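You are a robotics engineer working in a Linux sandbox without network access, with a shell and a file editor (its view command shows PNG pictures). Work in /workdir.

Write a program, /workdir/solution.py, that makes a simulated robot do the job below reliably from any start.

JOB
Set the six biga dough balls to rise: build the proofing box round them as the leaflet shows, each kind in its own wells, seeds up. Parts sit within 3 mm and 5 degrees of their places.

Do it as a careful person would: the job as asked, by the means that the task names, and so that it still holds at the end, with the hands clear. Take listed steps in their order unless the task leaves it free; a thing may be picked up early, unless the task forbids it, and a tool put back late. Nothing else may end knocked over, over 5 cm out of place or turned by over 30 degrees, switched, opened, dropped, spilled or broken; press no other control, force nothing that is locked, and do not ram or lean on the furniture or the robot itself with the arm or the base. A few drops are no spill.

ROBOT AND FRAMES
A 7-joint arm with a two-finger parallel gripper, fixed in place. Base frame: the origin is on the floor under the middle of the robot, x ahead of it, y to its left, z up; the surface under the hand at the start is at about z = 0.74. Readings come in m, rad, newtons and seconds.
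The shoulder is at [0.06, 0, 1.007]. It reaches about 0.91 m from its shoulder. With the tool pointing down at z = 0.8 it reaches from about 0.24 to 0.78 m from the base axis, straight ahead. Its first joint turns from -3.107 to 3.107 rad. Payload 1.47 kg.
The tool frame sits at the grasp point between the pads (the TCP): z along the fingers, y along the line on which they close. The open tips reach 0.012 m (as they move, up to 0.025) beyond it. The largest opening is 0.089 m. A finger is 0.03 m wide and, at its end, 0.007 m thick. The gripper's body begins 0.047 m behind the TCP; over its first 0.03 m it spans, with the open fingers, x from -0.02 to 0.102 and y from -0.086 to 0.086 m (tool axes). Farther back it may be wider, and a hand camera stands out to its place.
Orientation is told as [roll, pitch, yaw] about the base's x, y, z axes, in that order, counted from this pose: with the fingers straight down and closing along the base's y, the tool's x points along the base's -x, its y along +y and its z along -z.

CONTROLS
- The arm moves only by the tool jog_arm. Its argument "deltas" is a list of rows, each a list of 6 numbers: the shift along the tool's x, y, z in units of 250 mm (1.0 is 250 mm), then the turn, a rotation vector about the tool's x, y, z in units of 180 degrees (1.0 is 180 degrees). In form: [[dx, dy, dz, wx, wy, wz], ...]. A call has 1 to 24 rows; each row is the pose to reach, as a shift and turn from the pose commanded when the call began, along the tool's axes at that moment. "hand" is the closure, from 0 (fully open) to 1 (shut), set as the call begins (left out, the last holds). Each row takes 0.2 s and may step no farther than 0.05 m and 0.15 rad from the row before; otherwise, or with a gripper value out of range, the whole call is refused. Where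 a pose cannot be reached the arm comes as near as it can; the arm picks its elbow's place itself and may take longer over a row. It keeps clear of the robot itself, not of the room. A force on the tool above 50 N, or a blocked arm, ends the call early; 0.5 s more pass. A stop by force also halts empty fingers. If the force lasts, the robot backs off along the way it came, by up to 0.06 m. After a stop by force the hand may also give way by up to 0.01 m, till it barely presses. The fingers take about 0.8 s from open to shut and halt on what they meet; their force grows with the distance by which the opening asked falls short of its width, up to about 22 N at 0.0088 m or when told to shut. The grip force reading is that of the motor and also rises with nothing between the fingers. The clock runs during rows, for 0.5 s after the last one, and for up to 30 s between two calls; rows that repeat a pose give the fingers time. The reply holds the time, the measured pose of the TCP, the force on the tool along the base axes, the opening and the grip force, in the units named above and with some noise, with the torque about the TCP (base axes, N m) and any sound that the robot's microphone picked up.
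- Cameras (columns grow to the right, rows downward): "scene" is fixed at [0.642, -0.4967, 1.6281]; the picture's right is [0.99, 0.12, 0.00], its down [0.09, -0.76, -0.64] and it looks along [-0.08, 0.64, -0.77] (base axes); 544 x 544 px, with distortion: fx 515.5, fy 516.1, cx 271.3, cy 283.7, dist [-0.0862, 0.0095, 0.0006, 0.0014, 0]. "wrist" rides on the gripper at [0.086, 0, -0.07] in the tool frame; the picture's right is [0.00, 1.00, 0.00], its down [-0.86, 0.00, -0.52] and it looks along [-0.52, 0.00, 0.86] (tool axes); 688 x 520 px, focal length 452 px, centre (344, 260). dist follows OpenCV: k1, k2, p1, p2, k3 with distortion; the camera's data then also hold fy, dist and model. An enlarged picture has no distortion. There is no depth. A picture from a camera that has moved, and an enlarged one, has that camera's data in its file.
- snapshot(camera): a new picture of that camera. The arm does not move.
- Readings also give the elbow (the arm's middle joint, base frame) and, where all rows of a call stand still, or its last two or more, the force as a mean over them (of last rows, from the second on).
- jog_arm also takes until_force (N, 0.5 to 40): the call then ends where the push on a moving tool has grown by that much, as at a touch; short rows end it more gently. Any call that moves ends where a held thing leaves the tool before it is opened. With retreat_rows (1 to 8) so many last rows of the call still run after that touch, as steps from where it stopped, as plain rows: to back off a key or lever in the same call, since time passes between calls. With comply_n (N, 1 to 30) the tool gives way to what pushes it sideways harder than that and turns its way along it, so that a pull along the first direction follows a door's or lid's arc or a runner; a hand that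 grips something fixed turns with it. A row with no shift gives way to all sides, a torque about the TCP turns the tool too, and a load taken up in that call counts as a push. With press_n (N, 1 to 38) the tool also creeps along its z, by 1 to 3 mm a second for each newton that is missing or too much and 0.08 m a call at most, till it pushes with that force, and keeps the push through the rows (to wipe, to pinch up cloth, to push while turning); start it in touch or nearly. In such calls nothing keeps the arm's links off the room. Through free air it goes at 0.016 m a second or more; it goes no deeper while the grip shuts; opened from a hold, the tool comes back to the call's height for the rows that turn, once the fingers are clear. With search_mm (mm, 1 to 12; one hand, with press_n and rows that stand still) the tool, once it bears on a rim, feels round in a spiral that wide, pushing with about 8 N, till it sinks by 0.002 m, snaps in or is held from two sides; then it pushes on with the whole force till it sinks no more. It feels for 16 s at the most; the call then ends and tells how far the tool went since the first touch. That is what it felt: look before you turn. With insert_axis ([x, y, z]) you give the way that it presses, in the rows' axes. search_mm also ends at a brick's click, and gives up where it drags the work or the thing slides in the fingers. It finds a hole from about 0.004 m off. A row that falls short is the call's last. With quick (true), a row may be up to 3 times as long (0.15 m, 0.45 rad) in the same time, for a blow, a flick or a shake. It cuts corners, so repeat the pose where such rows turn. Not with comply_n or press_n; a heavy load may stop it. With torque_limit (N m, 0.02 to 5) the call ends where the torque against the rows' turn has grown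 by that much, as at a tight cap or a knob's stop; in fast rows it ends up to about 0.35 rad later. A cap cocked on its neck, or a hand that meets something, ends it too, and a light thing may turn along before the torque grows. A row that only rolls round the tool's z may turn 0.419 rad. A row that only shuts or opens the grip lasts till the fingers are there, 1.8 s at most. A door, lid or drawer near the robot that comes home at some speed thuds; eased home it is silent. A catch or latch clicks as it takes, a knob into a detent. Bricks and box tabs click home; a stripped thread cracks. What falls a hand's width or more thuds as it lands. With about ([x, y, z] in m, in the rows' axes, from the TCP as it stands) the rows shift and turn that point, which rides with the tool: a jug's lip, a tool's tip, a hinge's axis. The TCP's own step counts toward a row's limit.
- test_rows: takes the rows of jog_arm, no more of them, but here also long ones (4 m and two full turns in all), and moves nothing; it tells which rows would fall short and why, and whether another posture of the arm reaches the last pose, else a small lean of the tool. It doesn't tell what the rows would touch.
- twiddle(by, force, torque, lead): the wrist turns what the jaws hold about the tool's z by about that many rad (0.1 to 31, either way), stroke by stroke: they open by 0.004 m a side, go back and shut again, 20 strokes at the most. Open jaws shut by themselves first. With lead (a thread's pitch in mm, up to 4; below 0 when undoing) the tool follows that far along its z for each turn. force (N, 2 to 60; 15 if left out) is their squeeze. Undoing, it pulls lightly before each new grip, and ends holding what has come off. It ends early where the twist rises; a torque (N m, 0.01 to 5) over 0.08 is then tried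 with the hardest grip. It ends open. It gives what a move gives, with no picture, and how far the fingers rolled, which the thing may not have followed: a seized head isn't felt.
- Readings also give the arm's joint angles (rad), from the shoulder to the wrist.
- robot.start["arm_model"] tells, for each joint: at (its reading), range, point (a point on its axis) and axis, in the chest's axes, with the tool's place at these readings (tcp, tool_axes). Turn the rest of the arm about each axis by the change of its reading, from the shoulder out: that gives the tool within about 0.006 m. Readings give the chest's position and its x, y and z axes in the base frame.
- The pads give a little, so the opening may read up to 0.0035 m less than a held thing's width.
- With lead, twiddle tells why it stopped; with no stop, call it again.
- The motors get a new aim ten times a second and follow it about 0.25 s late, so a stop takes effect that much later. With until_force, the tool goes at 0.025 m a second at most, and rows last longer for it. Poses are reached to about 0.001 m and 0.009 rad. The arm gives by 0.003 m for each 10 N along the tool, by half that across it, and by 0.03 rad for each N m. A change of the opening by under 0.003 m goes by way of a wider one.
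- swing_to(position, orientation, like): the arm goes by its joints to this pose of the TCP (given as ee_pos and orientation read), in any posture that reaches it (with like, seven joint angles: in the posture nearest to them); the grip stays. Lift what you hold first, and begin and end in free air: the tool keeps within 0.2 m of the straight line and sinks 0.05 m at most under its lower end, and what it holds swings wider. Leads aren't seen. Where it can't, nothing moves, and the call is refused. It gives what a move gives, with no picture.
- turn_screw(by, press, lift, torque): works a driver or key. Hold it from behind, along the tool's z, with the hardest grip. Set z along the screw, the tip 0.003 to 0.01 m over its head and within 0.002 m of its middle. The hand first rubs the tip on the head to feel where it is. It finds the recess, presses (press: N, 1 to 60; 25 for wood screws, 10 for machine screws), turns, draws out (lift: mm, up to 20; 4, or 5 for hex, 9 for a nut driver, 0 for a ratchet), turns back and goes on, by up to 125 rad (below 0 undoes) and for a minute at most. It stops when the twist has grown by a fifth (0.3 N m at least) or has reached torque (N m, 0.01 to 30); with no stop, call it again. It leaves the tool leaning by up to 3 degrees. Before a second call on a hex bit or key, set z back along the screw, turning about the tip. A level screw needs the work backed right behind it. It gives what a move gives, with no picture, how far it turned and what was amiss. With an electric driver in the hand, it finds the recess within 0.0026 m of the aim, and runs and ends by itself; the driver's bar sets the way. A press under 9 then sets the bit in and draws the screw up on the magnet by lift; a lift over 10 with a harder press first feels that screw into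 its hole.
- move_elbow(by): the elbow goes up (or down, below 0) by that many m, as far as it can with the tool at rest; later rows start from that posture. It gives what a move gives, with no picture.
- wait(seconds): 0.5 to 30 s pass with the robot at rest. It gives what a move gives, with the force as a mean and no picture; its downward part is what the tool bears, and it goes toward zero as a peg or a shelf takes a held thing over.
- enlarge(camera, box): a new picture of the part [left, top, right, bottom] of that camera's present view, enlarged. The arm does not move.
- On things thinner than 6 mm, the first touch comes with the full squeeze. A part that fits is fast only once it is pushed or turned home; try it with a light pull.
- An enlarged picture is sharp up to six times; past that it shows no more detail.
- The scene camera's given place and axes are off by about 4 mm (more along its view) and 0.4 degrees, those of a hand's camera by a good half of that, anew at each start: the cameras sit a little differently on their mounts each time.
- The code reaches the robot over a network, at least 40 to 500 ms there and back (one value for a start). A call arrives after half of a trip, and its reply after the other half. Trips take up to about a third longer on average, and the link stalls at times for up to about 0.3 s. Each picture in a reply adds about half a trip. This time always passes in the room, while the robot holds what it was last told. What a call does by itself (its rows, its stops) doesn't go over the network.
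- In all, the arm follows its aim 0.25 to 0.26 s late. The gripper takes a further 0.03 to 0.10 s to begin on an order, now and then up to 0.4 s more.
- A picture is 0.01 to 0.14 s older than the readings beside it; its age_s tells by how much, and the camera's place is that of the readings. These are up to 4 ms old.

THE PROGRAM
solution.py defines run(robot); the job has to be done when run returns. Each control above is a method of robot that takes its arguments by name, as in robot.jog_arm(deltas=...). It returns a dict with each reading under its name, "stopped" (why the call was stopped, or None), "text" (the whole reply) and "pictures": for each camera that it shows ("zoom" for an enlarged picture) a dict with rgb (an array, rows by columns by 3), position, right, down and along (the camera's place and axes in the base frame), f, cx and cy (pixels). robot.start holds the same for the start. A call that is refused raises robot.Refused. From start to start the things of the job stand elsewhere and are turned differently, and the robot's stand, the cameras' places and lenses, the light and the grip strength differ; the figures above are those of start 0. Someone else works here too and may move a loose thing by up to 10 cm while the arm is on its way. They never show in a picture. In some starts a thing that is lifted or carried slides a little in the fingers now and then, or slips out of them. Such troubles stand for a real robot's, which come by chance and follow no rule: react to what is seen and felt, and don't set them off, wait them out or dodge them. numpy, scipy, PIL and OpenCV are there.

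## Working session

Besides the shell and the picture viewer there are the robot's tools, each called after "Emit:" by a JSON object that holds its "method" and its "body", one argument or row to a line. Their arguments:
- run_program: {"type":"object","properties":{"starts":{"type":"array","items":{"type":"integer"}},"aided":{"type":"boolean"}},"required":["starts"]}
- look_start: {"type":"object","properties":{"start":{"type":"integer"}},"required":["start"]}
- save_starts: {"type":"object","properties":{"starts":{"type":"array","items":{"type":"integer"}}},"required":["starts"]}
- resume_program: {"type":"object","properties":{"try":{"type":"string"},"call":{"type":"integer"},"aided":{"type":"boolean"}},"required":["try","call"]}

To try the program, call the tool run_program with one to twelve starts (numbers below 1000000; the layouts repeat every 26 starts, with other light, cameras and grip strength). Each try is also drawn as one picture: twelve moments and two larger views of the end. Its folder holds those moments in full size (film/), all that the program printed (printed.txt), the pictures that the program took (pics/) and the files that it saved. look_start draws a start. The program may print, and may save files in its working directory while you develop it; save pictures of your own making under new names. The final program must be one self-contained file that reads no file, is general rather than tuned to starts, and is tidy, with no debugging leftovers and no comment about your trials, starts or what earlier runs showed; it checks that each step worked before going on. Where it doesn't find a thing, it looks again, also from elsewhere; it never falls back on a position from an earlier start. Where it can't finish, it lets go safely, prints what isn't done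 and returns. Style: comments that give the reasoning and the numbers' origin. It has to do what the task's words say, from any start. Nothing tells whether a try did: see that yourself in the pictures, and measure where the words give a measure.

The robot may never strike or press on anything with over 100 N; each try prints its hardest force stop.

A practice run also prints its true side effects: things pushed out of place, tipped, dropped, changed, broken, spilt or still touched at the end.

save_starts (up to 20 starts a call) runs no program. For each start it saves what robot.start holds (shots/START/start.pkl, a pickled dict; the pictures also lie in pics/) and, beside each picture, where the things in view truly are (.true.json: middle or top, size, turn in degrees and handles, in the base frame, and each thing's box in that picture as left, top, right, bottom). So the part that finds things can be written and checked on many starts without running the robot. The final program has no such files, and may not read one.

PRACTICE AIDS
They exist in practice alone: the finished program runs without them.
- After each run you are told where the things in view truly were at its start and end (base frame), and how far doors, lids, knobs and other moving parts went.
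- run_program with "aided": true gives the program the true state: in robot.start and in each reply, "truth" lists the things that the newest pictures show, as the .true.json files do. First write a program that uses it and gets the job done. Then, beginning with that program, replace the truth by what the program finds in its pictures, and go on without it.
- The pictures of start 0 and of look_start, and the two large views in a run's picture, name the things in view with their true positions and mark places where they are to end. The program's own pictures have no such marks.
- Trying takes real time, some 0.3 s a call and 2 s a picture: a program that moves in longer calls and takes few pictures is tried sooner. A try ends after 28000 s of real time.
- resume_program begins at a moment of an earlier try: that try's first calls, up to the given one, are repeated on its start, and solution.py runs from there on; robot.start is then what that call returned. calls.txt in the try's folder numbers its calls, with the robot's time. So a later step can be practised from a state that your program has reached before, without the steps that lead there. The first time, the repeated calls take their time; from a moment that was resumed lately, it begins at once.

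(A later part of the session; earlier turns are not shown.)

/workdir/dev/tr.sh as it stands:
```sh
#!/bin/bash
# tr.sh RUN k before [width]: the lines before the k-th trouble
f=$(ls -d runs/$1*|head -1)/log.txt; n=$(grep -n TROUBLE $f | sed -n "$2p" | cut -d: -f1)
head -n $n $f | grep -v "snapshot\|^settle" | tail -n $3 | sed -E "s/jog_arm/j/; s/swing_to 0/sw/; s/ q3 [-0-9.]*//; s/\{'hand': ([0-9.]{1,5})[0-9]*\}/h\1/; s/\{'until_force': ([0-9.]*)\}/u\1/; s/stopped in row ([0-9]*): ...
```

```bash
cd /workdir; for d in runs/034*; do awk -v d=${d:9} '/^=====/{s=$2" "$3" "$4} /^#/{p=$0} /^TROUBLE/&&/left the tool|not seen in|does not go/{split(p,a," "); print d,s,a[1],a[3],a[5],substr($0,9,45)}' $d/log.txt; done; dev/tr.sh 034_start222 2 44 | grep -v "fit LONG" | cut -c1-120
```

```text
start215 3 roll pan #134 jog_arm [609.9,-370.7,803.7] a move ended early (stopped in row 2: the hel
start215 9 flax seed #401 swing_to [528.3,-63.1,912.1] a swing ended early (the held thing left the 
start217 1 wooden rail #61 {'camera':  the wooden rail is not seen in the hand
start218 2 wooden rail #90 jog_arm [598.3,39.7,809.2] a move ended early (stopped in row 5: the hel
start218 8 flax seed #288 {'camera':  the flax seed dough ball is not seen in the h
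start218 14 proofing box #471 jog_arm [402.3,390.9,813.6] a move ended early (stopped in row 1: the hel
start220 3 roll pan #118 {'camera':  the roll pan is not seen in the hand
start220 4 floured dough #164 jog_arm [691.5,-115.1,806.6] a move ended early (stopped in row 5: the hel
start221 0 terracotta warming #37 jog_arm [362.6,82.3,796.2] a move ended early (stopped in row 1: the hel
start221 5 floured dough #198 jog_arm [395.8,-105.3,818.5] a move ended early (stopped in row 1: the hel
start221 11 long side #399 jog_arm [650.8,373.3,876.7] a move ended early (stopped in row 1: the hel
start221 11 long side #462 jog_arm [609.5,112.4,957.9] the long side pane does not go in
start222 11 long side #412 jog_arm [545.7,-80.9,966.9] the long side pane does not go in
start224 0 terracotta warming #48 jog_arm [390.5,148.5,797.3] a move ended early (stopped in row 1: the hel
start224 3 roll pan #166 {'camera':  the roll pan is not seen in the hand
start226 4 floured dough #165 jog_arm [554.3,-39.7,922.6] a move ended early (stopped in row 7: the hel
start226 4 floured dough #197 jog_arm [403.1,380.9,910.1] a move ended early (stopped in row 8: the hel
#385 904.8 j 3 [546.1,-87.6,954.6] F [0.3,0.4,-0.3] [-0.04,0.,0.03] gap 4.8/26N 
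entry False [1.2,0.4,1.4,-0.01,0.,0.06] 0.009995 -2.786
swung -0.925
#387 906.9 j 19 u7 [546.,-89.7,949.5] F [-1.,-2.4,0.7] [0.,-0.02,0.04] gap 5.2/27N TOUCH3
left 90.41
#388 908.4 j 18 u7 [546.9,-90.8,946.7] F [-0.8,-0.1,1.] [0.02,0.05,0.] gap 5.2/26N TOUCH3
left 87.8
#389 909.8 j 17 u7 [546.5,-91.9,943.9] F [-0.6,-1.7,1.] [0.03,-0.03,0.] gap 4.6/27N TOUCH3
left 85
#390 911.3 j 16 u7 [546.8,-91.9,941.3] F [0.1,0.,0.9] [0.15,0.01,0.03] gap 4.6/26N TOUCH3
left 82.51
#391 913.9 j 16 u7 [546.7,-90.,911.5] F [-0.2,0.1,-0.3] [-0.02,0.01,0.] gap 5.1/27N TOUCH9
left 52.9
#392 915.7 j 5 [545.7,-91.1,961.8] F [0.5,0.,-1.] [-0.04,0.01,-0.02] gap 4.8/27N 
#393 917.0 j 2 [545.1,-92.,962.6] F [0.6,-0.7,-0.7] [-0.03,0.02,0.02] gap 4.8/26N 
#394 918.2 j 2 u4 [545.1,-91.9,962.6] F [0.1,0.,-0.4] [0.,0.01,-0.02] gap 4.8/27N 
 fit BASE [372.,395.] d [0.,-0.19,-0.] [0.,0.,0.83] sup 0.77 0.72 at [460.13,-60.33,739.69] 88.27
 fit BASE [372.,395.] d [0.,-0.19,-0.] [0.,0.,0.77] sup 0.78 0.73 at [460.13,-60.34,739.69] 88.27
#396 921.3 j 3 [544.7,-84.3,967.3] F [-0.5,0.1,-1.1] [0.,0.,0.01] gap 4.8/26N 
#397 922.5 j 2 [546.3,-83.7,966.] F [0.5,0.3,0.1] [-0.02,-0.01,-0.01] gap 4.8/27N 
#398 923.8 j 2 [545.9,-84.1,967.] F [-0.7,0.5,-0.9] [-0.01,-0.02,-0.02] gap 4.8/26N 
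#399 925.2 j 3 [545.9,-84.,966.9] F [-0.7,-0.7,-0.5] [-0.03,-0.03,0.] gap 4.8/26N 
#400 927.6 j 8 u3 [545.,-83.7,959.2] F [0.8,0.4,-0.8] [-0.05,0.02,-0.01] gap 4.8/27N 
#401 929.0 j 3 [544.9,-83.7,959.4] F [-0.3,0.2,-1.3] [-0.01,0.01,0.01] gap 4.8/26N 
entry False [0.4,0.9,-0.8,0.02,0.04,0.01] -0.01879 -2.649
swung -55.87
#403 930.8 j 2 [544.4,-83.7,966.8] F [1.5,-0.1,-1.3] [0.02,0.01,0.02] gap 4.8/26N 
#404 932.0 j 2 [545.4,-85.6,967.2] F [0.2,0.3,-1.4] [-0.04,0.05,-0.03] gap 4.8/27N 
#405 933.2 j 2 u4 [545.6,-85.6,967.8] F [-0.2,0.9,-0.2] [-0.03,0.01,-0.02] gap 4.8/27N 
 fit BASE [372.,406.] d [-0.07,-0.15,-0.] [0.,0.,0.7] sup 0.82 0.57 at [460.28,-60.41,739.69] 88.31
 fit BASE [372.,406.] d [-0.07,-0.15,-0.] [0.,0.,0.7] sup 0.82 0.57 at [460.28,-60.41,739.69] 88.32
#407 936.3 j 2 [545.4,-81.3,967.1] F [-0.2,-0.3,-0.3] [-0.06,-0.02,-0.02] gap 4.8/27N 
#408 937.7 j 3 [545.4,-81.4,967.1] F [-0.5,1.,-1.1] [-0.04,-0.03,-0.01] gap 4.8/27N 
#409 940.3 j 9 u3 [545.3,-80.6,958.2] F [-0.4,0.4,-0.7] [0.01,-0.02,0.03] gap 4.8/27N 
#410 941.8 j 3 [545.4,-80.6,958.4] F [-0.5,0.4,-0.4] [-0.01,0.,0.] gap 4.8/27N 
entry False [0.,-0.6,0.7,0.03,0.03,0.01] -0.0291 -3.078
swung -16.84
#412 943.5 j 2 [545.7,-80.9,966.9] F [0.6,0.4,-1.2] [-0.03,-0.02,0.02] gap 4.8/26N 
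TROUBLE the long side pane does not go in
```

```bash
cd /workdir/dev; ls; wc -l src/*; cat src/10_geom.py src/20_arm.py src/30_shapes.py src/40_parts.py
```

```text
S.py
balls3.pkl
balls4.pkl
build.py
cal0.pkl
dl.py
ed.py
explore_head.py
extra.pkl
inh.py
lg.sh
mont.py
mv.sh
off.py
par.sh
res.py
rl.py
src
sv.py
t1.py
t10.py
t11.py
t12.py
t13.py
t14.py
t15.py
t16.py
t17.py
t18.py
t19.py
t2.py
t20.py
t21.py
t22.py
t23.py
t24.py
t25.py
t26.py
t27.py
t28.py
t29.py
t3.py
t30.py
t31.py
t32.py
t33.py
t34.py
t4.py
t40.py
t41.py
t42.py
t43.py
t44.py
t45.py
t46.py
t47.py
t48.py
t49.py
t5.py
t50.py
t51.py
t52.py
t53.py
t54.py
t55.py
t56.py
t57.py
t58.py
t59.py
t6.py
t60.py
t61.py
t62.py
t63.py
t64.py
t65.py
t66.py
t67.py
t68.py
t69.py
t7.py
t70.py
t71.py
t72.py
t73.py
t74.py
t75.py
t76.py
t77.py
t78.py
t79.py
t8.py
t80.py
t81.py
t82.py
t83.py
t84.py
t85.py
t86.py
t87.py
t88.py
t89.py
t9.py
t90.py
t91.py
t92.py
t93.py
tl.py
tr.sh
tt.py
two.sh
wells.pkl
x_aided.py
x_balls.py
x_close.py
x_collect.py
x_debug.py
x_q.py
x_run.py
x_survey.py
x_tilt.py
x_tmp.py
zb.py
zz.py
    87 src/10_geom.py
   192 src/20_arm.py
   165 src/30_shapes.py
    91 src/40_parts.py
   213 src/50_vision.py
   154 src/55_match.py
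   168 src/60_kinds.py
   168 src/65_find.py
   160 src/70_cell.py
   216 src/75_watch.py
   328 src/80_skills.py
   203 src/90_job.py
  2145 total
import itertools
from collections import namedtuple

import cv2
import numpy as np
from scipy.spatial import ConvexHull, KDTree
from scipy.spatial.transform import Rotation

MM = 1e-3
DEG = np.pi / 180
UP = np.array([0.0, 0.0, 1.0])
TABLE = 0.74                              # height of the table, from the robot's data sheet
FINGERS_DOWN = np.diag([-1.0, 1.0, -1.0])  # the tool's axes at orientation [0, 0, 0]


class Trouble(Exception):
    """A step did not work; the message says what was seen or felt."""


# --------------------------------------------------------------------------------------
# Poses are 4 x 4 matrices
# --------------------------------------------------------------------------------------

def turn(vector):
    return cv2.Rodrigues(np.asarray(vector, float))[0]


def turn_vector(matrix):
    return Rotation.from_matrix(matrix[:3, :3]).as_rotvec()


def pose(position=(0, 0, 0), axes=np.eye(3)):
    result = np.eye(4)
    result[:3, :3], result[:3, 3] = axes, position
    return result


def level(x, y, z, yaw=0.0):
    return pose((x, y, z), turn(UP * yaw))


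def inverse(p):
    return pose(-p[:3, :3].T @ p[:3, 3], p[:3, :3].T)


def apply(p, points):
    return np.asarray(points) @ p[:3, :3].T + p[:3, 3]


def shifted(p, by):
    return pose(p[:3, 3] + by, p[:3, :3])


def raised(p, by):
    return shifted(p, UP * by)


def at_height(p, z):
    return raised(p, z - p[2, 3])


def wrap(angle, period=2 * np.pi):
    return (angle + period / 2) % period - period / 2


def yaw_of(p):
    """Heading of a pose, taken from its y axis, which stays level when a tool is pitched."""
    return np.arctan2(-p[0, 1], p[1, 1])


def tilt_of(p):
    return np.arccos(np.clip(p[2, 2], -1, 1))


def distance(a, b):
    return np.linalg.norm(a[:3, 3] - b[:3, 3])


def tool_axes(yaw, pitch=0.0):
    """Fingers down, camera looking towards yaw. Pitch raises the camera over the fingers."""
    return turn(UP * yaw) @ turn((0, pitch, 0)) @ FINGERS_DOWN


def unit(v):
    return v / np.maximum(np.linalg.norm(v, axis=-1, keepdims=True), 1e-12)


# --------------------------------------------------------------------------------------
# The arm
# --------------------------------------------------------------------------------------

FULL_GAP = 0.0888
SHIFT_STEP, TURN_STEP = 1 * MM, 0.009     # how finely the arm can be moved (data sheet)


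def whole_steps(values, step):
    """Rounds to whole steps, a little towards zero so that noise causes no hunting."""
    return np.sign(values) * np.floor(np.abs(values) / step + 0.42) * step


def tip_depth(gap):
    """How far the finger tips stand beyond the TCP. The fingers swing on links, so the
    depth follows a circle through 12 mm (open) and 25 mm (nearly shut)."""
    return 0.0253 - 0.053 + np.sqrt(0.053 ** 2 - (gap / 2 - 0.0093) ** 2)


def tool_pose(reading):
    angles = Rotation.from_euler("xyz", reading["orientation"])
    return pose(reading["ee_pos"], angles.as_matrix() @ FINGERS_DOWN)


class Arm:
    """Moves the tool to poses given in the base frame."""

    def __init__(self, robot):
        self.robot = robot
        self.reading = robot.start
        self.aim = self.tool               # the pose last commanded; jog rows count from it
        self.asked_gap = self.gap
        self.knocks = 0                    # how often the robot has stopped at a hard push
        model = robot.start["arm_model"]
        chest = pose(robot.start["chest position"], np.transpose(robot.start["chest axes"]))
        self.rest = np.array(model["at"])
        self.rest_tool = pose(apply(chest, model["tcp"]), self.tool[:3, :3])
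        self.pivots = apply(chest, model["point"])
        self.axes = unit(np.array(model["axis"]) @ chest[:3, :3].T)
        self.limits = np.array(model["range"])

    @property
    def tool(self):
        return tool_pose(self.reading)

    @property
    def gap(self):
        return self.reading["finger_gap"]

    @property
    def joints(self):
        return np.array(self.reading["joint angles"])

    def bearing(self, point):
        """Direction and distance of a point from the shoulder, seen from above."""
        d = np.asarray(point)[:2] - self.pivots[0, :2]
        return np.arctan2(d[1], d[0]), np.hypot(*d)

    def forward(self, joints):
        """The tool's pose and the 6 x 7 Jacobian at these joint angles."""
        link, axes, pivots = np.eye(4), np.empty((7, 3)), np.empty((7, 3))
        for k, change in enumerate(joints - self.rest):
            axes[k], pivots[k] = link[:3, :3] @ self.axes[k], apply(link, self.pivots[k])
            r = turn(self.axes[k] * change)
            link = link @ pose(self.pivots[k] - r @ self.pivots[k], r)
        tool = link @ self.rest_tool
        return tool, np.vstack([np.cross(axes, tool[:3, 3] - pivots).T, axes.T])

    def posture(self, goal, spare=0.1):
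        """Joint angles for a pose with the elbow straight up, or None.

        The joints must have spare (rad) to their ends, to the stretched arm (joint 4 at 0.4)
        and to the straight wrist (joint 6 at 0), so that small corrections remain possible."""
        wrist = goal[:3, 3] - 0.25 * goal[:3, 2]
        if np.linalg.norm(wrist - self.pivots[0]) > 0.76:
            return None
        heading, _ = self.bearing(wrist)
        q = np.array([heading, 0.4, 0, 1.6, 0, 1.2, wrap(heading - yaw_of(goal) - np.pi)])
        free = [0, 1, 3, 4, 5, 6]
        for _ in range(20):
            tool, jacobian = self.forward(q)
            error = np.r_[goal[:3, 3] - tool[:3, 3], turn_vector(goal @ inverse(tool))]
            if np.abs(error).max() < 3e-4:
                q[6] = wrap(q[6])
                margins = np.r_[q - self.limits[:, 0], self.limits[:, 1] - q,
                                (q[3] - 0.4) / 2, q[5] / 1.5]
                return q if margins.min() > spare else None
            j = jacobian[:, free]
            step = np.linalg.solve(j.T @ j + 1e-5 * np.eye(6), j.T @ error)
            q[free] += step * min(1, 0.5 / np.abs(step).max())
        return None

    def within_reach(self, goal):
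        """The pose, leaning outward (or inward, if near) by as much as the arm needs to get there."""
        heading, radius = self.bearing(goal[:3, 3])
        for lean in np.arange(0, 25, 3) * DEG * np.sign(radius - 0.4):
            leaning = pose(goal[:3, 3], turn(turn(UP * heading) @ (0, -lean, 0)) @ goal[:3, :3])
            if self.posture(leaning, 0.2) is not None:
                return leaning
        return goal

    def read(self, reply):
        self.reading = reply
        self.knocks += "passed its limit" in (reply["stopped"] or "")

    def jog(self, poses, **options):
        """Runs through the poses; returns why the robot stopped early, or None."""
        for first in range(0, len(poses), 20):
            part = poses[first:first + 20]
            local = [inverse(self.aim) @ p for p in part]
            rows = [np.r_[p[:3, 3] / 0.25, turn_vector(p) / np.pi].tolist() for p in local]
            self.read(self.robot.jog_arm(deltas=rows, **options))
            start, self.aim = self.aim, part[-1]
            miss = inverse(self.aim) @ self.tool
            astray = np.linalg.norm(miss[:3, 3]) > 6 * MM or np.linalg.norm(turn_vector(miss)) > 0.05
            if self.reading["stopped"] or astray:
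                # After a touch the robot aims at how far it got along its way; after any
                # other stop, at where it stands.
                way = unit(self.aim[:3, 3] - start[:3, 3])
                got = shifted(start, way * (way @ (self.tool - start)[:3, 3]))
                self.aim = got if "row's line" in self.reading["text"] else self.tool
                return self.reading["stopped"] or "the arm fell short"
        return None

    @staticmethod
    def line(start, goal, step=0.04, spin=None):
        """Poses along the straight way to the goal, eased at both ends.

        spin is the turn about the vertical, where the short way round is not wanted."""
        spin = wrap(yaw_of(goal) - yaw_of(start)) if spin is None else spin
        lean = turn_vector(turn(-UP * spin) @ goal[:3, :3] @ start[:3, :3].T)
        rows = max(distance(start, goal) / step, (abs(spin) + np.linalg.norm(lean)) / 0.14)
        speeds = np.ones(max(int(np.ceil(rows)), 1))
        if len(speeds) > 2:
            speeds = np.r_[0.5, speeds[1:], 0.5]
        return [pose(start[:3, 3] + s * (goal[:3, 3] - start[:3, 3]),
                     turn(UP * spin * s) @ turn(lean * s) @ start[:3, :3])
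                for s in np.cumsum(speeds) / speeds.sum()]

    def move(self, *corners, step=0.04, spin=None):
        """Straight moves through free air. Each corner's row is repeated, so that the arm
        comes to rest there and does not cut it."""
        stop = self.jog([p for start, goal in zip((self.aim, *corners), corners)
                         for p in self.line(start, goal, step, spin) + [goal]])
        if stop:
            raise Trouble(f"a move ended early ({stop})")

    def settle(self, goal, point=(0, 0, 0)):
        """Brings a point that rides with the tool, and the tool's axes, as near to goal as the
        drives allow. They move in whole steps, so the aim is changed by whole steps too."""
        for _ in range(3):
            spin = whole_steps(turn_vector(goal @ inverse(self.tool)), TURN_STEP)
            turned = pose(self.tool[:3, 3], turn(spin) @ self.tool[:3, :3])
            shift = whole_steps(apply(goal, point) - apply(turned, point), SHIFT_STEP)
            note("settle", (apply(goal, point) - apply(self.tool, point)) / MM, turn_vector(goal @ inverse(self.tool)) / MM)
            if not (spin.any() or shift[:2].any() or abs(shift[2]) > SHIFT_STEP):
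                break
            self.move(pose(self.aim[:3, 3] + shift, turn(spin) @ self.aim[:3, :3]))

    def feel(self):
        """The mean force and torque on the tool at rest."""
        self.jog([self.aim] * 3)
        return np.r_[self.reading["force"], self.reading["moment"]]

    def spin_to(self, goal):
        """The turn about the vertical that keeps the last joint inside its range."""
        q = self.posture(goal)
        if q is None:
            raise Trouble("a pose is out of reach")
        short = wrap(yaw_of(goal) - yaw_of(self.aim))
        swept = self.bearing(goal[:3, 3])[0] - self.bearing(self.aim[:3, 3])[0]
        wanted = swept - (q[6] - self.joints[6])
        return wanted + wrap(short - wanted)

    def swing(self, goal):
        """A move by the joints, which also brings the elbow back up."""
        q = self.posture(goal)
        if q is None:
            raise Trouble("a pose is out of reach")
        angles = Rotation.from_matrix(goal[:3, :3] @ FINGERS_DOWN).as_euler("xyz")
        self.read(self.robot.swing_to(position=goal[:3, 3].tolist(), orientation=angles.tolist(),
                                      like=q.tolist()))
        self.aim = goal
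        if self.reading["stopped"] or distance(self.tool, goal) > 4 * MM:
            self.aim = self.tool
            raise Trouble(f"a swing ended early ({self.reading['stopped']})")

    def set_gap(self, gap):
        self.asked_gap = max(gap, 0)
        self.jog([self.aim], hand=float(np.clip(1 - gap / FULL_GAP, 0, 1)))


# --------------------------------------------------------------------------------------
# Shapes
# --------------------------------------------------------------------------------------

def along(a, b, spacing):
    """Evenly spaced points between a and b, half a space in from the ends."""
    count = max(int(round(np.linalg.norm(b - a) / spacing)), 1)
    return a + ((np.arange(count) + 0.5) / count)[:, None] * (b - a)


class Solid:
    """A convex body, with points along its edges from which its outline is chosen."""

    def __init__(self, corners):
        self.corners = np.asarray(corners, float)
        hull = ConvexHull(self.corners)
        self.faces = self.corners[hull.simplices]
        self.planes = np.unique(hull.equations.round(7), axis=0)
        self.middle = self.corners.mean(0)
        self.radius = np.linalg.norm(self.corners - self.middle, axis=1).max()
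        rows = []
        for face, neighbours in enumerate(hull.neighbors):
            for k, other in enumerate(neighbours):
                n1, n2 = hull.equations[[face, other], :3]
                if other > face and n1 @ n2 < 0.99999:
                    a, b = np.delete(self.faces[face], k, axis=0)
                    rows += [(p, unit(b - a), n1, n2) for p in along(a, b, 1.5 * MM)]
        self.edges = np.array(rows)

    def outline(self, eye):
        """Rows of (point, tangent, outward direction) on the outline seen from eye."""
        point, tangent, n1, n2 = self.edges.transpose(1, 0, 2)
        sight = eye - point
        rim = (np.sum(n1 * sight, 1) > 0) != (np.sum(n2 * sight, 1) > 0)
        return np.stack([point, tangent, n1 + n2], 1)[rim]

    def entry(self, eye, points):
        """Where the rays from eye to the points enter: 1 at the point, inf for a miss."""
        rays, result = points - eye, np.full(len(points), np.inf)
        near = np.linalg.norm(np.cross(unit(rays), self.middle - eye), axis=1) < self.radius
        height = self.planes[:, :3] @ eye + self.planes[:, 3]
        rate = rays[near] @ self.planes[:, :3].T
        t = -height / np.where(np.abs(rate) < 1e-12, 1e-12, rate)
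        enter = np.where(rate <= -1e-12, t, 0).max(1)
        leave = np.where(rate > -1e-12, t, np.inf).min(1)
        result[near] = np.where(enter < leave, enter, np.inf)
        return result

    def surface(self, spacing):
        """Points all over the surface."""
        points = []
        for a, b, c in self.faces:
            n = int(max(np.linalg.norm([b - a, c - a, c - b], axis=1)) / spacing) + 1
            i, j = np.triu_indices(n + 1)
            points.append(a + np.outer(i / n, b - a) + np.outer(1 - j / n, c - a))
        points = np.vstack(points)
        return points[np.unique((points / spacing).round(), axis=0, return_index=True)[1]]


def block(x, y, z, bevel=0.0):
    """A box from three (low, high) pairs in mm."""
    corners = np.array(list(itertools.product(x, y, z)), float)
    inward = bevel * np.sign(corners.mean(0) - corners)
    return Solid(np.vstack([corners + inward * (1 - axis) for axis in np.eye(3)]) * MM)


def lathe(profile, sides=32, x=0.0, y=0.0):
    """A round body from (radius, height) pairs in mm."""
    return Solid(np.array([(*p, z) for r, z in profile for p in circle(r, x, y, sides)]) * MM)


def marked(corners, z, sign=1, closed=True):
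    """Edge points of a level polygon (mm). With sign 1 the polygon's left side, its inside
    when it runs anticlockwise, is the brighter one."""
    corners = np.array([(x, y, z) for x, y in corners]) * MM
    ends = np.roll(corners, -1, 0) if closed else corners[1:]
    return np.array([(p, unit(b - a), sign * np.cross(unit(b - a), UP))
                     for a, b in zip(corners, ends) for p in along(a, b, 1.5 * MM)])


def circle(radius, x=0.0, y=0.0, sides=48):
    angles = np.arange(sides) * 2 * np.pi / sides
    return np.c_[x + radius * np.cos(angles), y + radius * np.sin(angles)]


GREY, BLUE = (0.33, 0.33, 0.33), (-1, 0, 1)


def coloured(rows, colour):
    return np.concatenate([rows, np.broadcast_to(colour, (len(rows), 1, 3))], 1)


class Shape:
    """What a part looks like and how much room it takes.

    solids give its outline (with outlined, only so many of them); colour is the mix of R, G
    and B that is higher on the part than beside it (0: any change of colour is an edge). marks
    are further edges of that colour, shades those between bright and dark. rough tells how
    exact the edges are (mm); bulk takes up room but is not seen."""

    def __init__(self, solids, colour, marks=(), shades=(), outlined=None, bulk=(), rough=0.2,
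                 spacing=3):
        self.solids, self.outlined = solids, solids[:outlined]
        self.colour, self.rough = colour, rough * MM
        self.marks = np.vstack([np.zeros((0, 4, 3))] + [coloured(rows, colour) for rows in marks]
                               + [coloured(rows, GREY) for rows in shades])
        self.cloud = np.vstack([s.surface(spacing * MM) for s in [*solids, *bulk]])
        self.box = np.array([self.cloud.min(0), self.cloud.max(0)])
        self.corners = np.array(list(itertools.product(*self.box.T)))
        self.middle, self.radius = self.box.mean(0), np.linalg.norm(self.box[1] - self.box[0]) / 2

    def entry(self, eye, points):
        if not (unit(points - eye) @ (self.middle - eye) + 1e-9).clip(0).max(initial=0) ** 2 \
                > np.sum(np.square(self.middle - eye)) - self.radius ** 2:
            return np.full(len(points), np.inf)         # all rays pass far from the part
        return np.min([s.entry(eye, points) for s in self.solids], axis=0)

    def edges(self, eye):
        """Rows of (point, tangent, outward direction, colour) on the edges that can be seen
        from eye, all in the part's own frame."""
        rows = self.marks
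        if self.outlined:
            outline = np.vstack([s.outline(eye) for s in self.outlined])
            point, tangent, outward = outline.transpose(1, 0, 2)
            side = unit(np.cross(tangent, point - eye))
            side *= np.sign(np.sum(side * outward, 1))[:, None]
            # An outline counts only where the part does not go on beside it.
            alone = np.isinf(np.minimum(self.entry(eye, point + 0.3 * MM * side),
                                        self.entry(eye, point + 1.5 * MM * side)))
            rows = np.vstack([rows, coloured(np.stack([point, tangent, side], 1)[alone], self.colour)])
        reach = np.linalg.norm(rows[:, 0] - eye, axis=1)
        return rows[(1 - self.entry(eye, rows[:, 0])) * reach < 1.0 * MM]


def unhidden(rows, eye, parts):
    """The edge points that none of the parts, given as (shape, pose), hides from eye."""
    for shape, where in parts:
        if len(rows):
            back = inverse(where)
            rows = rows[shape.entry(apply(back, eye), apply(back, rows[:, 0])) > 0.995]
    return rows


class Filled:
    """A shape with what sits in it, as (shape, pose in its frame), to be matched as one.

    All these parts hide edges. The panes' top bars also add their own: they sit snugly, and
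    of the filled base little else shows but its plate, whose two edges are easily confused."""

    def __init__(self, shape, riders):
        self.parts, self.rough = [(shape, np.eye(4)), *riders], shape.rough

    def edges(self, eye):
        found = [unhidden(self.parts[0][0].edges(eye), eye, self.parts[1:])]
        covered = any(shape is LID for shape, _ in self.parts)
        for k, (shape, where) in enumerate(self.parts):
            if shape in (LONG_PANE, SHORT_PANE) and not covered:
                rows = shape.edges(apply(inverse(where), eye))
                rows = rows[rows[:, 0, 2] > (BAR_LEVEL - 0.1) * MM]
                rows[:, :3] = rows[:, :3] @ where[:3, :3].T
                rows[:, 0] += where[:3, 3]
                found.append(unhidden(rows, eye, self.parts[:k] + self.parts[k + 1:]))
        return np.vstack(found)


# Sizes in mm, measured on the parts with the hand's camera. Each part's origin is the
# middle of its underside, with x along its length.
CORNERS = ((1, 1), (-1, 1), (-1, -1), (1, -1))
PLATE_TOP, POST_TOP, LID_TOP, BAR_LEVEL = 20.0, 118.0, 123.0, 89.5


def mirrored(x, y):
    """A rectangle of the first quadrant, repeated in all four."""
    return [(sx * np.array(x), sy * np.array(y)) for sx, sy in CORNERS]


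def make_base():
    """Plate and posts. Each post has two slots between thin lips."""
    tops = (mirrored((109.5, 123), (79.5, 93))
            + mirrored((102.5, 109.5), (79.5, 82.3)) + mirrored((102.5, 109.5), (88.7, 93))
            + mirrored((109.5, 112.3), (72.5, 79.5)) + mirrored((118.7, 123), (72.5, 79.5)))
    solids = [block((-123.2, 123.2), (-93.2, 93.2), (0, PLATE_TOP), 1.3)]
    solids += [block(x, y, (PLATE_TOP, POST_TOP)) for x, y in tops]
    rim = [(102.5, 93), (102.5, 88.7), (109.5, 88.7), (109.5, 82.3), (102.5, 82.3),
           (102.5, 79.5), (109.5, 79.5), (109.5, 72.5), (112.3, 72.5), (112.3, 79.5),
           (118.7, 79.5), (118.7, 72.5), (123, 72.5), (123, 93)]
    marks = [marked(np.array(rim) * (sx, sy), POST_TOP, sx * sy) for sx, sy in CORNERS]
    seat = [(84.5, 38.5), (101, 38.5), (101, 61.5), (84.5, 61.5), (84.5, 57.7), (97, 57.7),
            (97, 42.3), (84.5, 42.3)]
    corner = [(61, 12), (65, 12), (65, 32), (45, 32), (45, 28), (61, 28)]
    for (rim, top), (sx, sy) in itertools.product(((seat, 29.7), (corner, 25.7)), CORNERS):
        marks.append(marked(np.array(rim) * (sx, sy), top, sx * sy))
    return Shape(solids, (0.5, 0, 0.5), marks, outlined=1)


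def make_pan():
    """A floor, a thin wall, and a ring round each well. The metal mirrors the room, so only
    the flat tops of wall and rings, which are always bright, are used as edges."""
    solids = [block((-101, 101), (-71, 71), (0, 3))]
    for s in (1, -1):
        solids += [block((-100, 100), (s * 71, s * 73), (0, 23.7)),
                   block((s * 101, s * 103), (-70, 70), (0, 23.7))]
    marks = []
    for out, sign in ((2.1, 1), (-0.1, -1)):
        for s in (1, -1):
            marks += [marked(s * np.array([(88, 71 + out), (-88, 71 + out)]), 23.7, sign, False),
                      marked(s * np.array([(101 + out, -58), (101 + out, 58)]), 23.7, sign, False)]
    for x, y in itertools.product((-WELL_X, 0, WELL_X), (-WELL_Y, WELL_Y)):
        solids.append(lathe([(28, 3), (28, 8.4)], 12, x, y))
        marks += [marked(circle(27.9, x, y), 8.4), marked(circle(25.9, x, y), 8.4, -1)]
    return Shape(solids, GREY, marks, outlined=0)


def make_pane(length):
    """The blue bars along the top and the sides; the glass between them can hardly be seen.

    Seen from above, only the lower ends and the dark seams between the bars tell where the
    pane is lengthwise. They are short, so they are counted several times."""
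    x, y = length / 2, (-2.5, 2.5)
    bars = [block((-x, x), y, (BAR_LEVEL, 98)), block((-x, 12 - x), y, (0, 98)), block((x - 12, x), y, (0, 98))]
    ends = [marked([(s * x, -2), (s * x, 2)], 0, s, False) for s in (1, -1)]
    seams = [marked([(at + 0.2 * s, -2), (at + 0.2 * s, 2)], 98, -s, False)
             for at in (x - 12, 12 - x) for s in (1, -1)]
    return Shape(bars, BLUE, 6 * ends, 3 * seams, bulk=[block((-x, x), (-1, 1), (0, 98))])


def make_lid():
    """The blue frame, with a bevel down to the glass, and the knob's pale top with its hole.
    A lip 9 mm deep under the frame drops into the box."""
    rings = [(np.array(CORNERS) * (x, y), z) for x, y, z in
             ((123.2, 93.1, 9), (123.2, 93.1, 13.75), (105, 75, 13.75), (103.4, 73.4, 13))]
    bars = [Solid(np.array([(*ring[k + j], z) for j in (-1, 0) for ring, z in rings]) * MM)
            for k in range(4)]
    knob = [marked(circle(17.1), KNOB_TOP), marked(circle(3.25), KNOB_TOP - 2, -1)]
    return Shape(bars, BLUE, shades=3 * knob, rough=0.4,
                 bulk=[block((-109, 109), (-79, 79), (0, 13)), lathe([(17.2, 13), (17.2, KNOB_TOP)])])


WELL_X, WELL_Y, WELL_FLOOR, PAN_LEVEL, KNOB_TOP = 64.2, 33.0, 4.0, 40.0, 37.4
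BASE, PAN, LID = make_base(), make_pan(), make_lid()
LONG_PANE, SHORT_PANE = make_pane(217), make_pane(157)
TILE = Shape([block((-60, 60), (-27, 27), (0, 17), 0.9)], (1, -1, 0), rough=0.3)
RAIL = Shape([block((-96, 96), (-7, 7), (0, 20), 0.6)], (1, 0, -1))
BALL = Shape([lathe([(15, 0), (21.4, 3.7), (24, 7.7), (24.7, 13.7), (24.7, 19.7), (23, 23.7),
                     (20.1, 27.7), (17.5, 30.7), (11, 33.8), (1, 35.5)], 48)], 0, rough=0.6)
THERMOMETER = Shape([lathe([(0.9, 0), (2.5, 2.3), (2.5, 58.5)], 16),
                     lathe([(19.6, 58.5), (21, 60), (21, 70.5), (19.2, 71.8)], 48)],
                    0, shades=[marked(circle(19.1), 71.8)])
THERMOMETER_HEAD = np.array([0, 0, 65]) * MM
BLOCK = Shape([block((-24, 24), (-24, 24), (0, 65))], (1, -1, 0))
RACK = Shape([block((-58, 58), (-76, 76), (0, 32))], (1, 0, -1), rough=1.5)
BOARD = Shape([block((-120, 120), (-77.5, 77.5), (0, 12))], (1, -1, 0))
LEAFLET = Shape([Solid(np.array([(x, y, z) for x in (-210, 210)
                                 for y, z in ((-96, 0), (38, 265), (96, 0))]) * MM)],
                (1, -1, 1), spacing=8)
```

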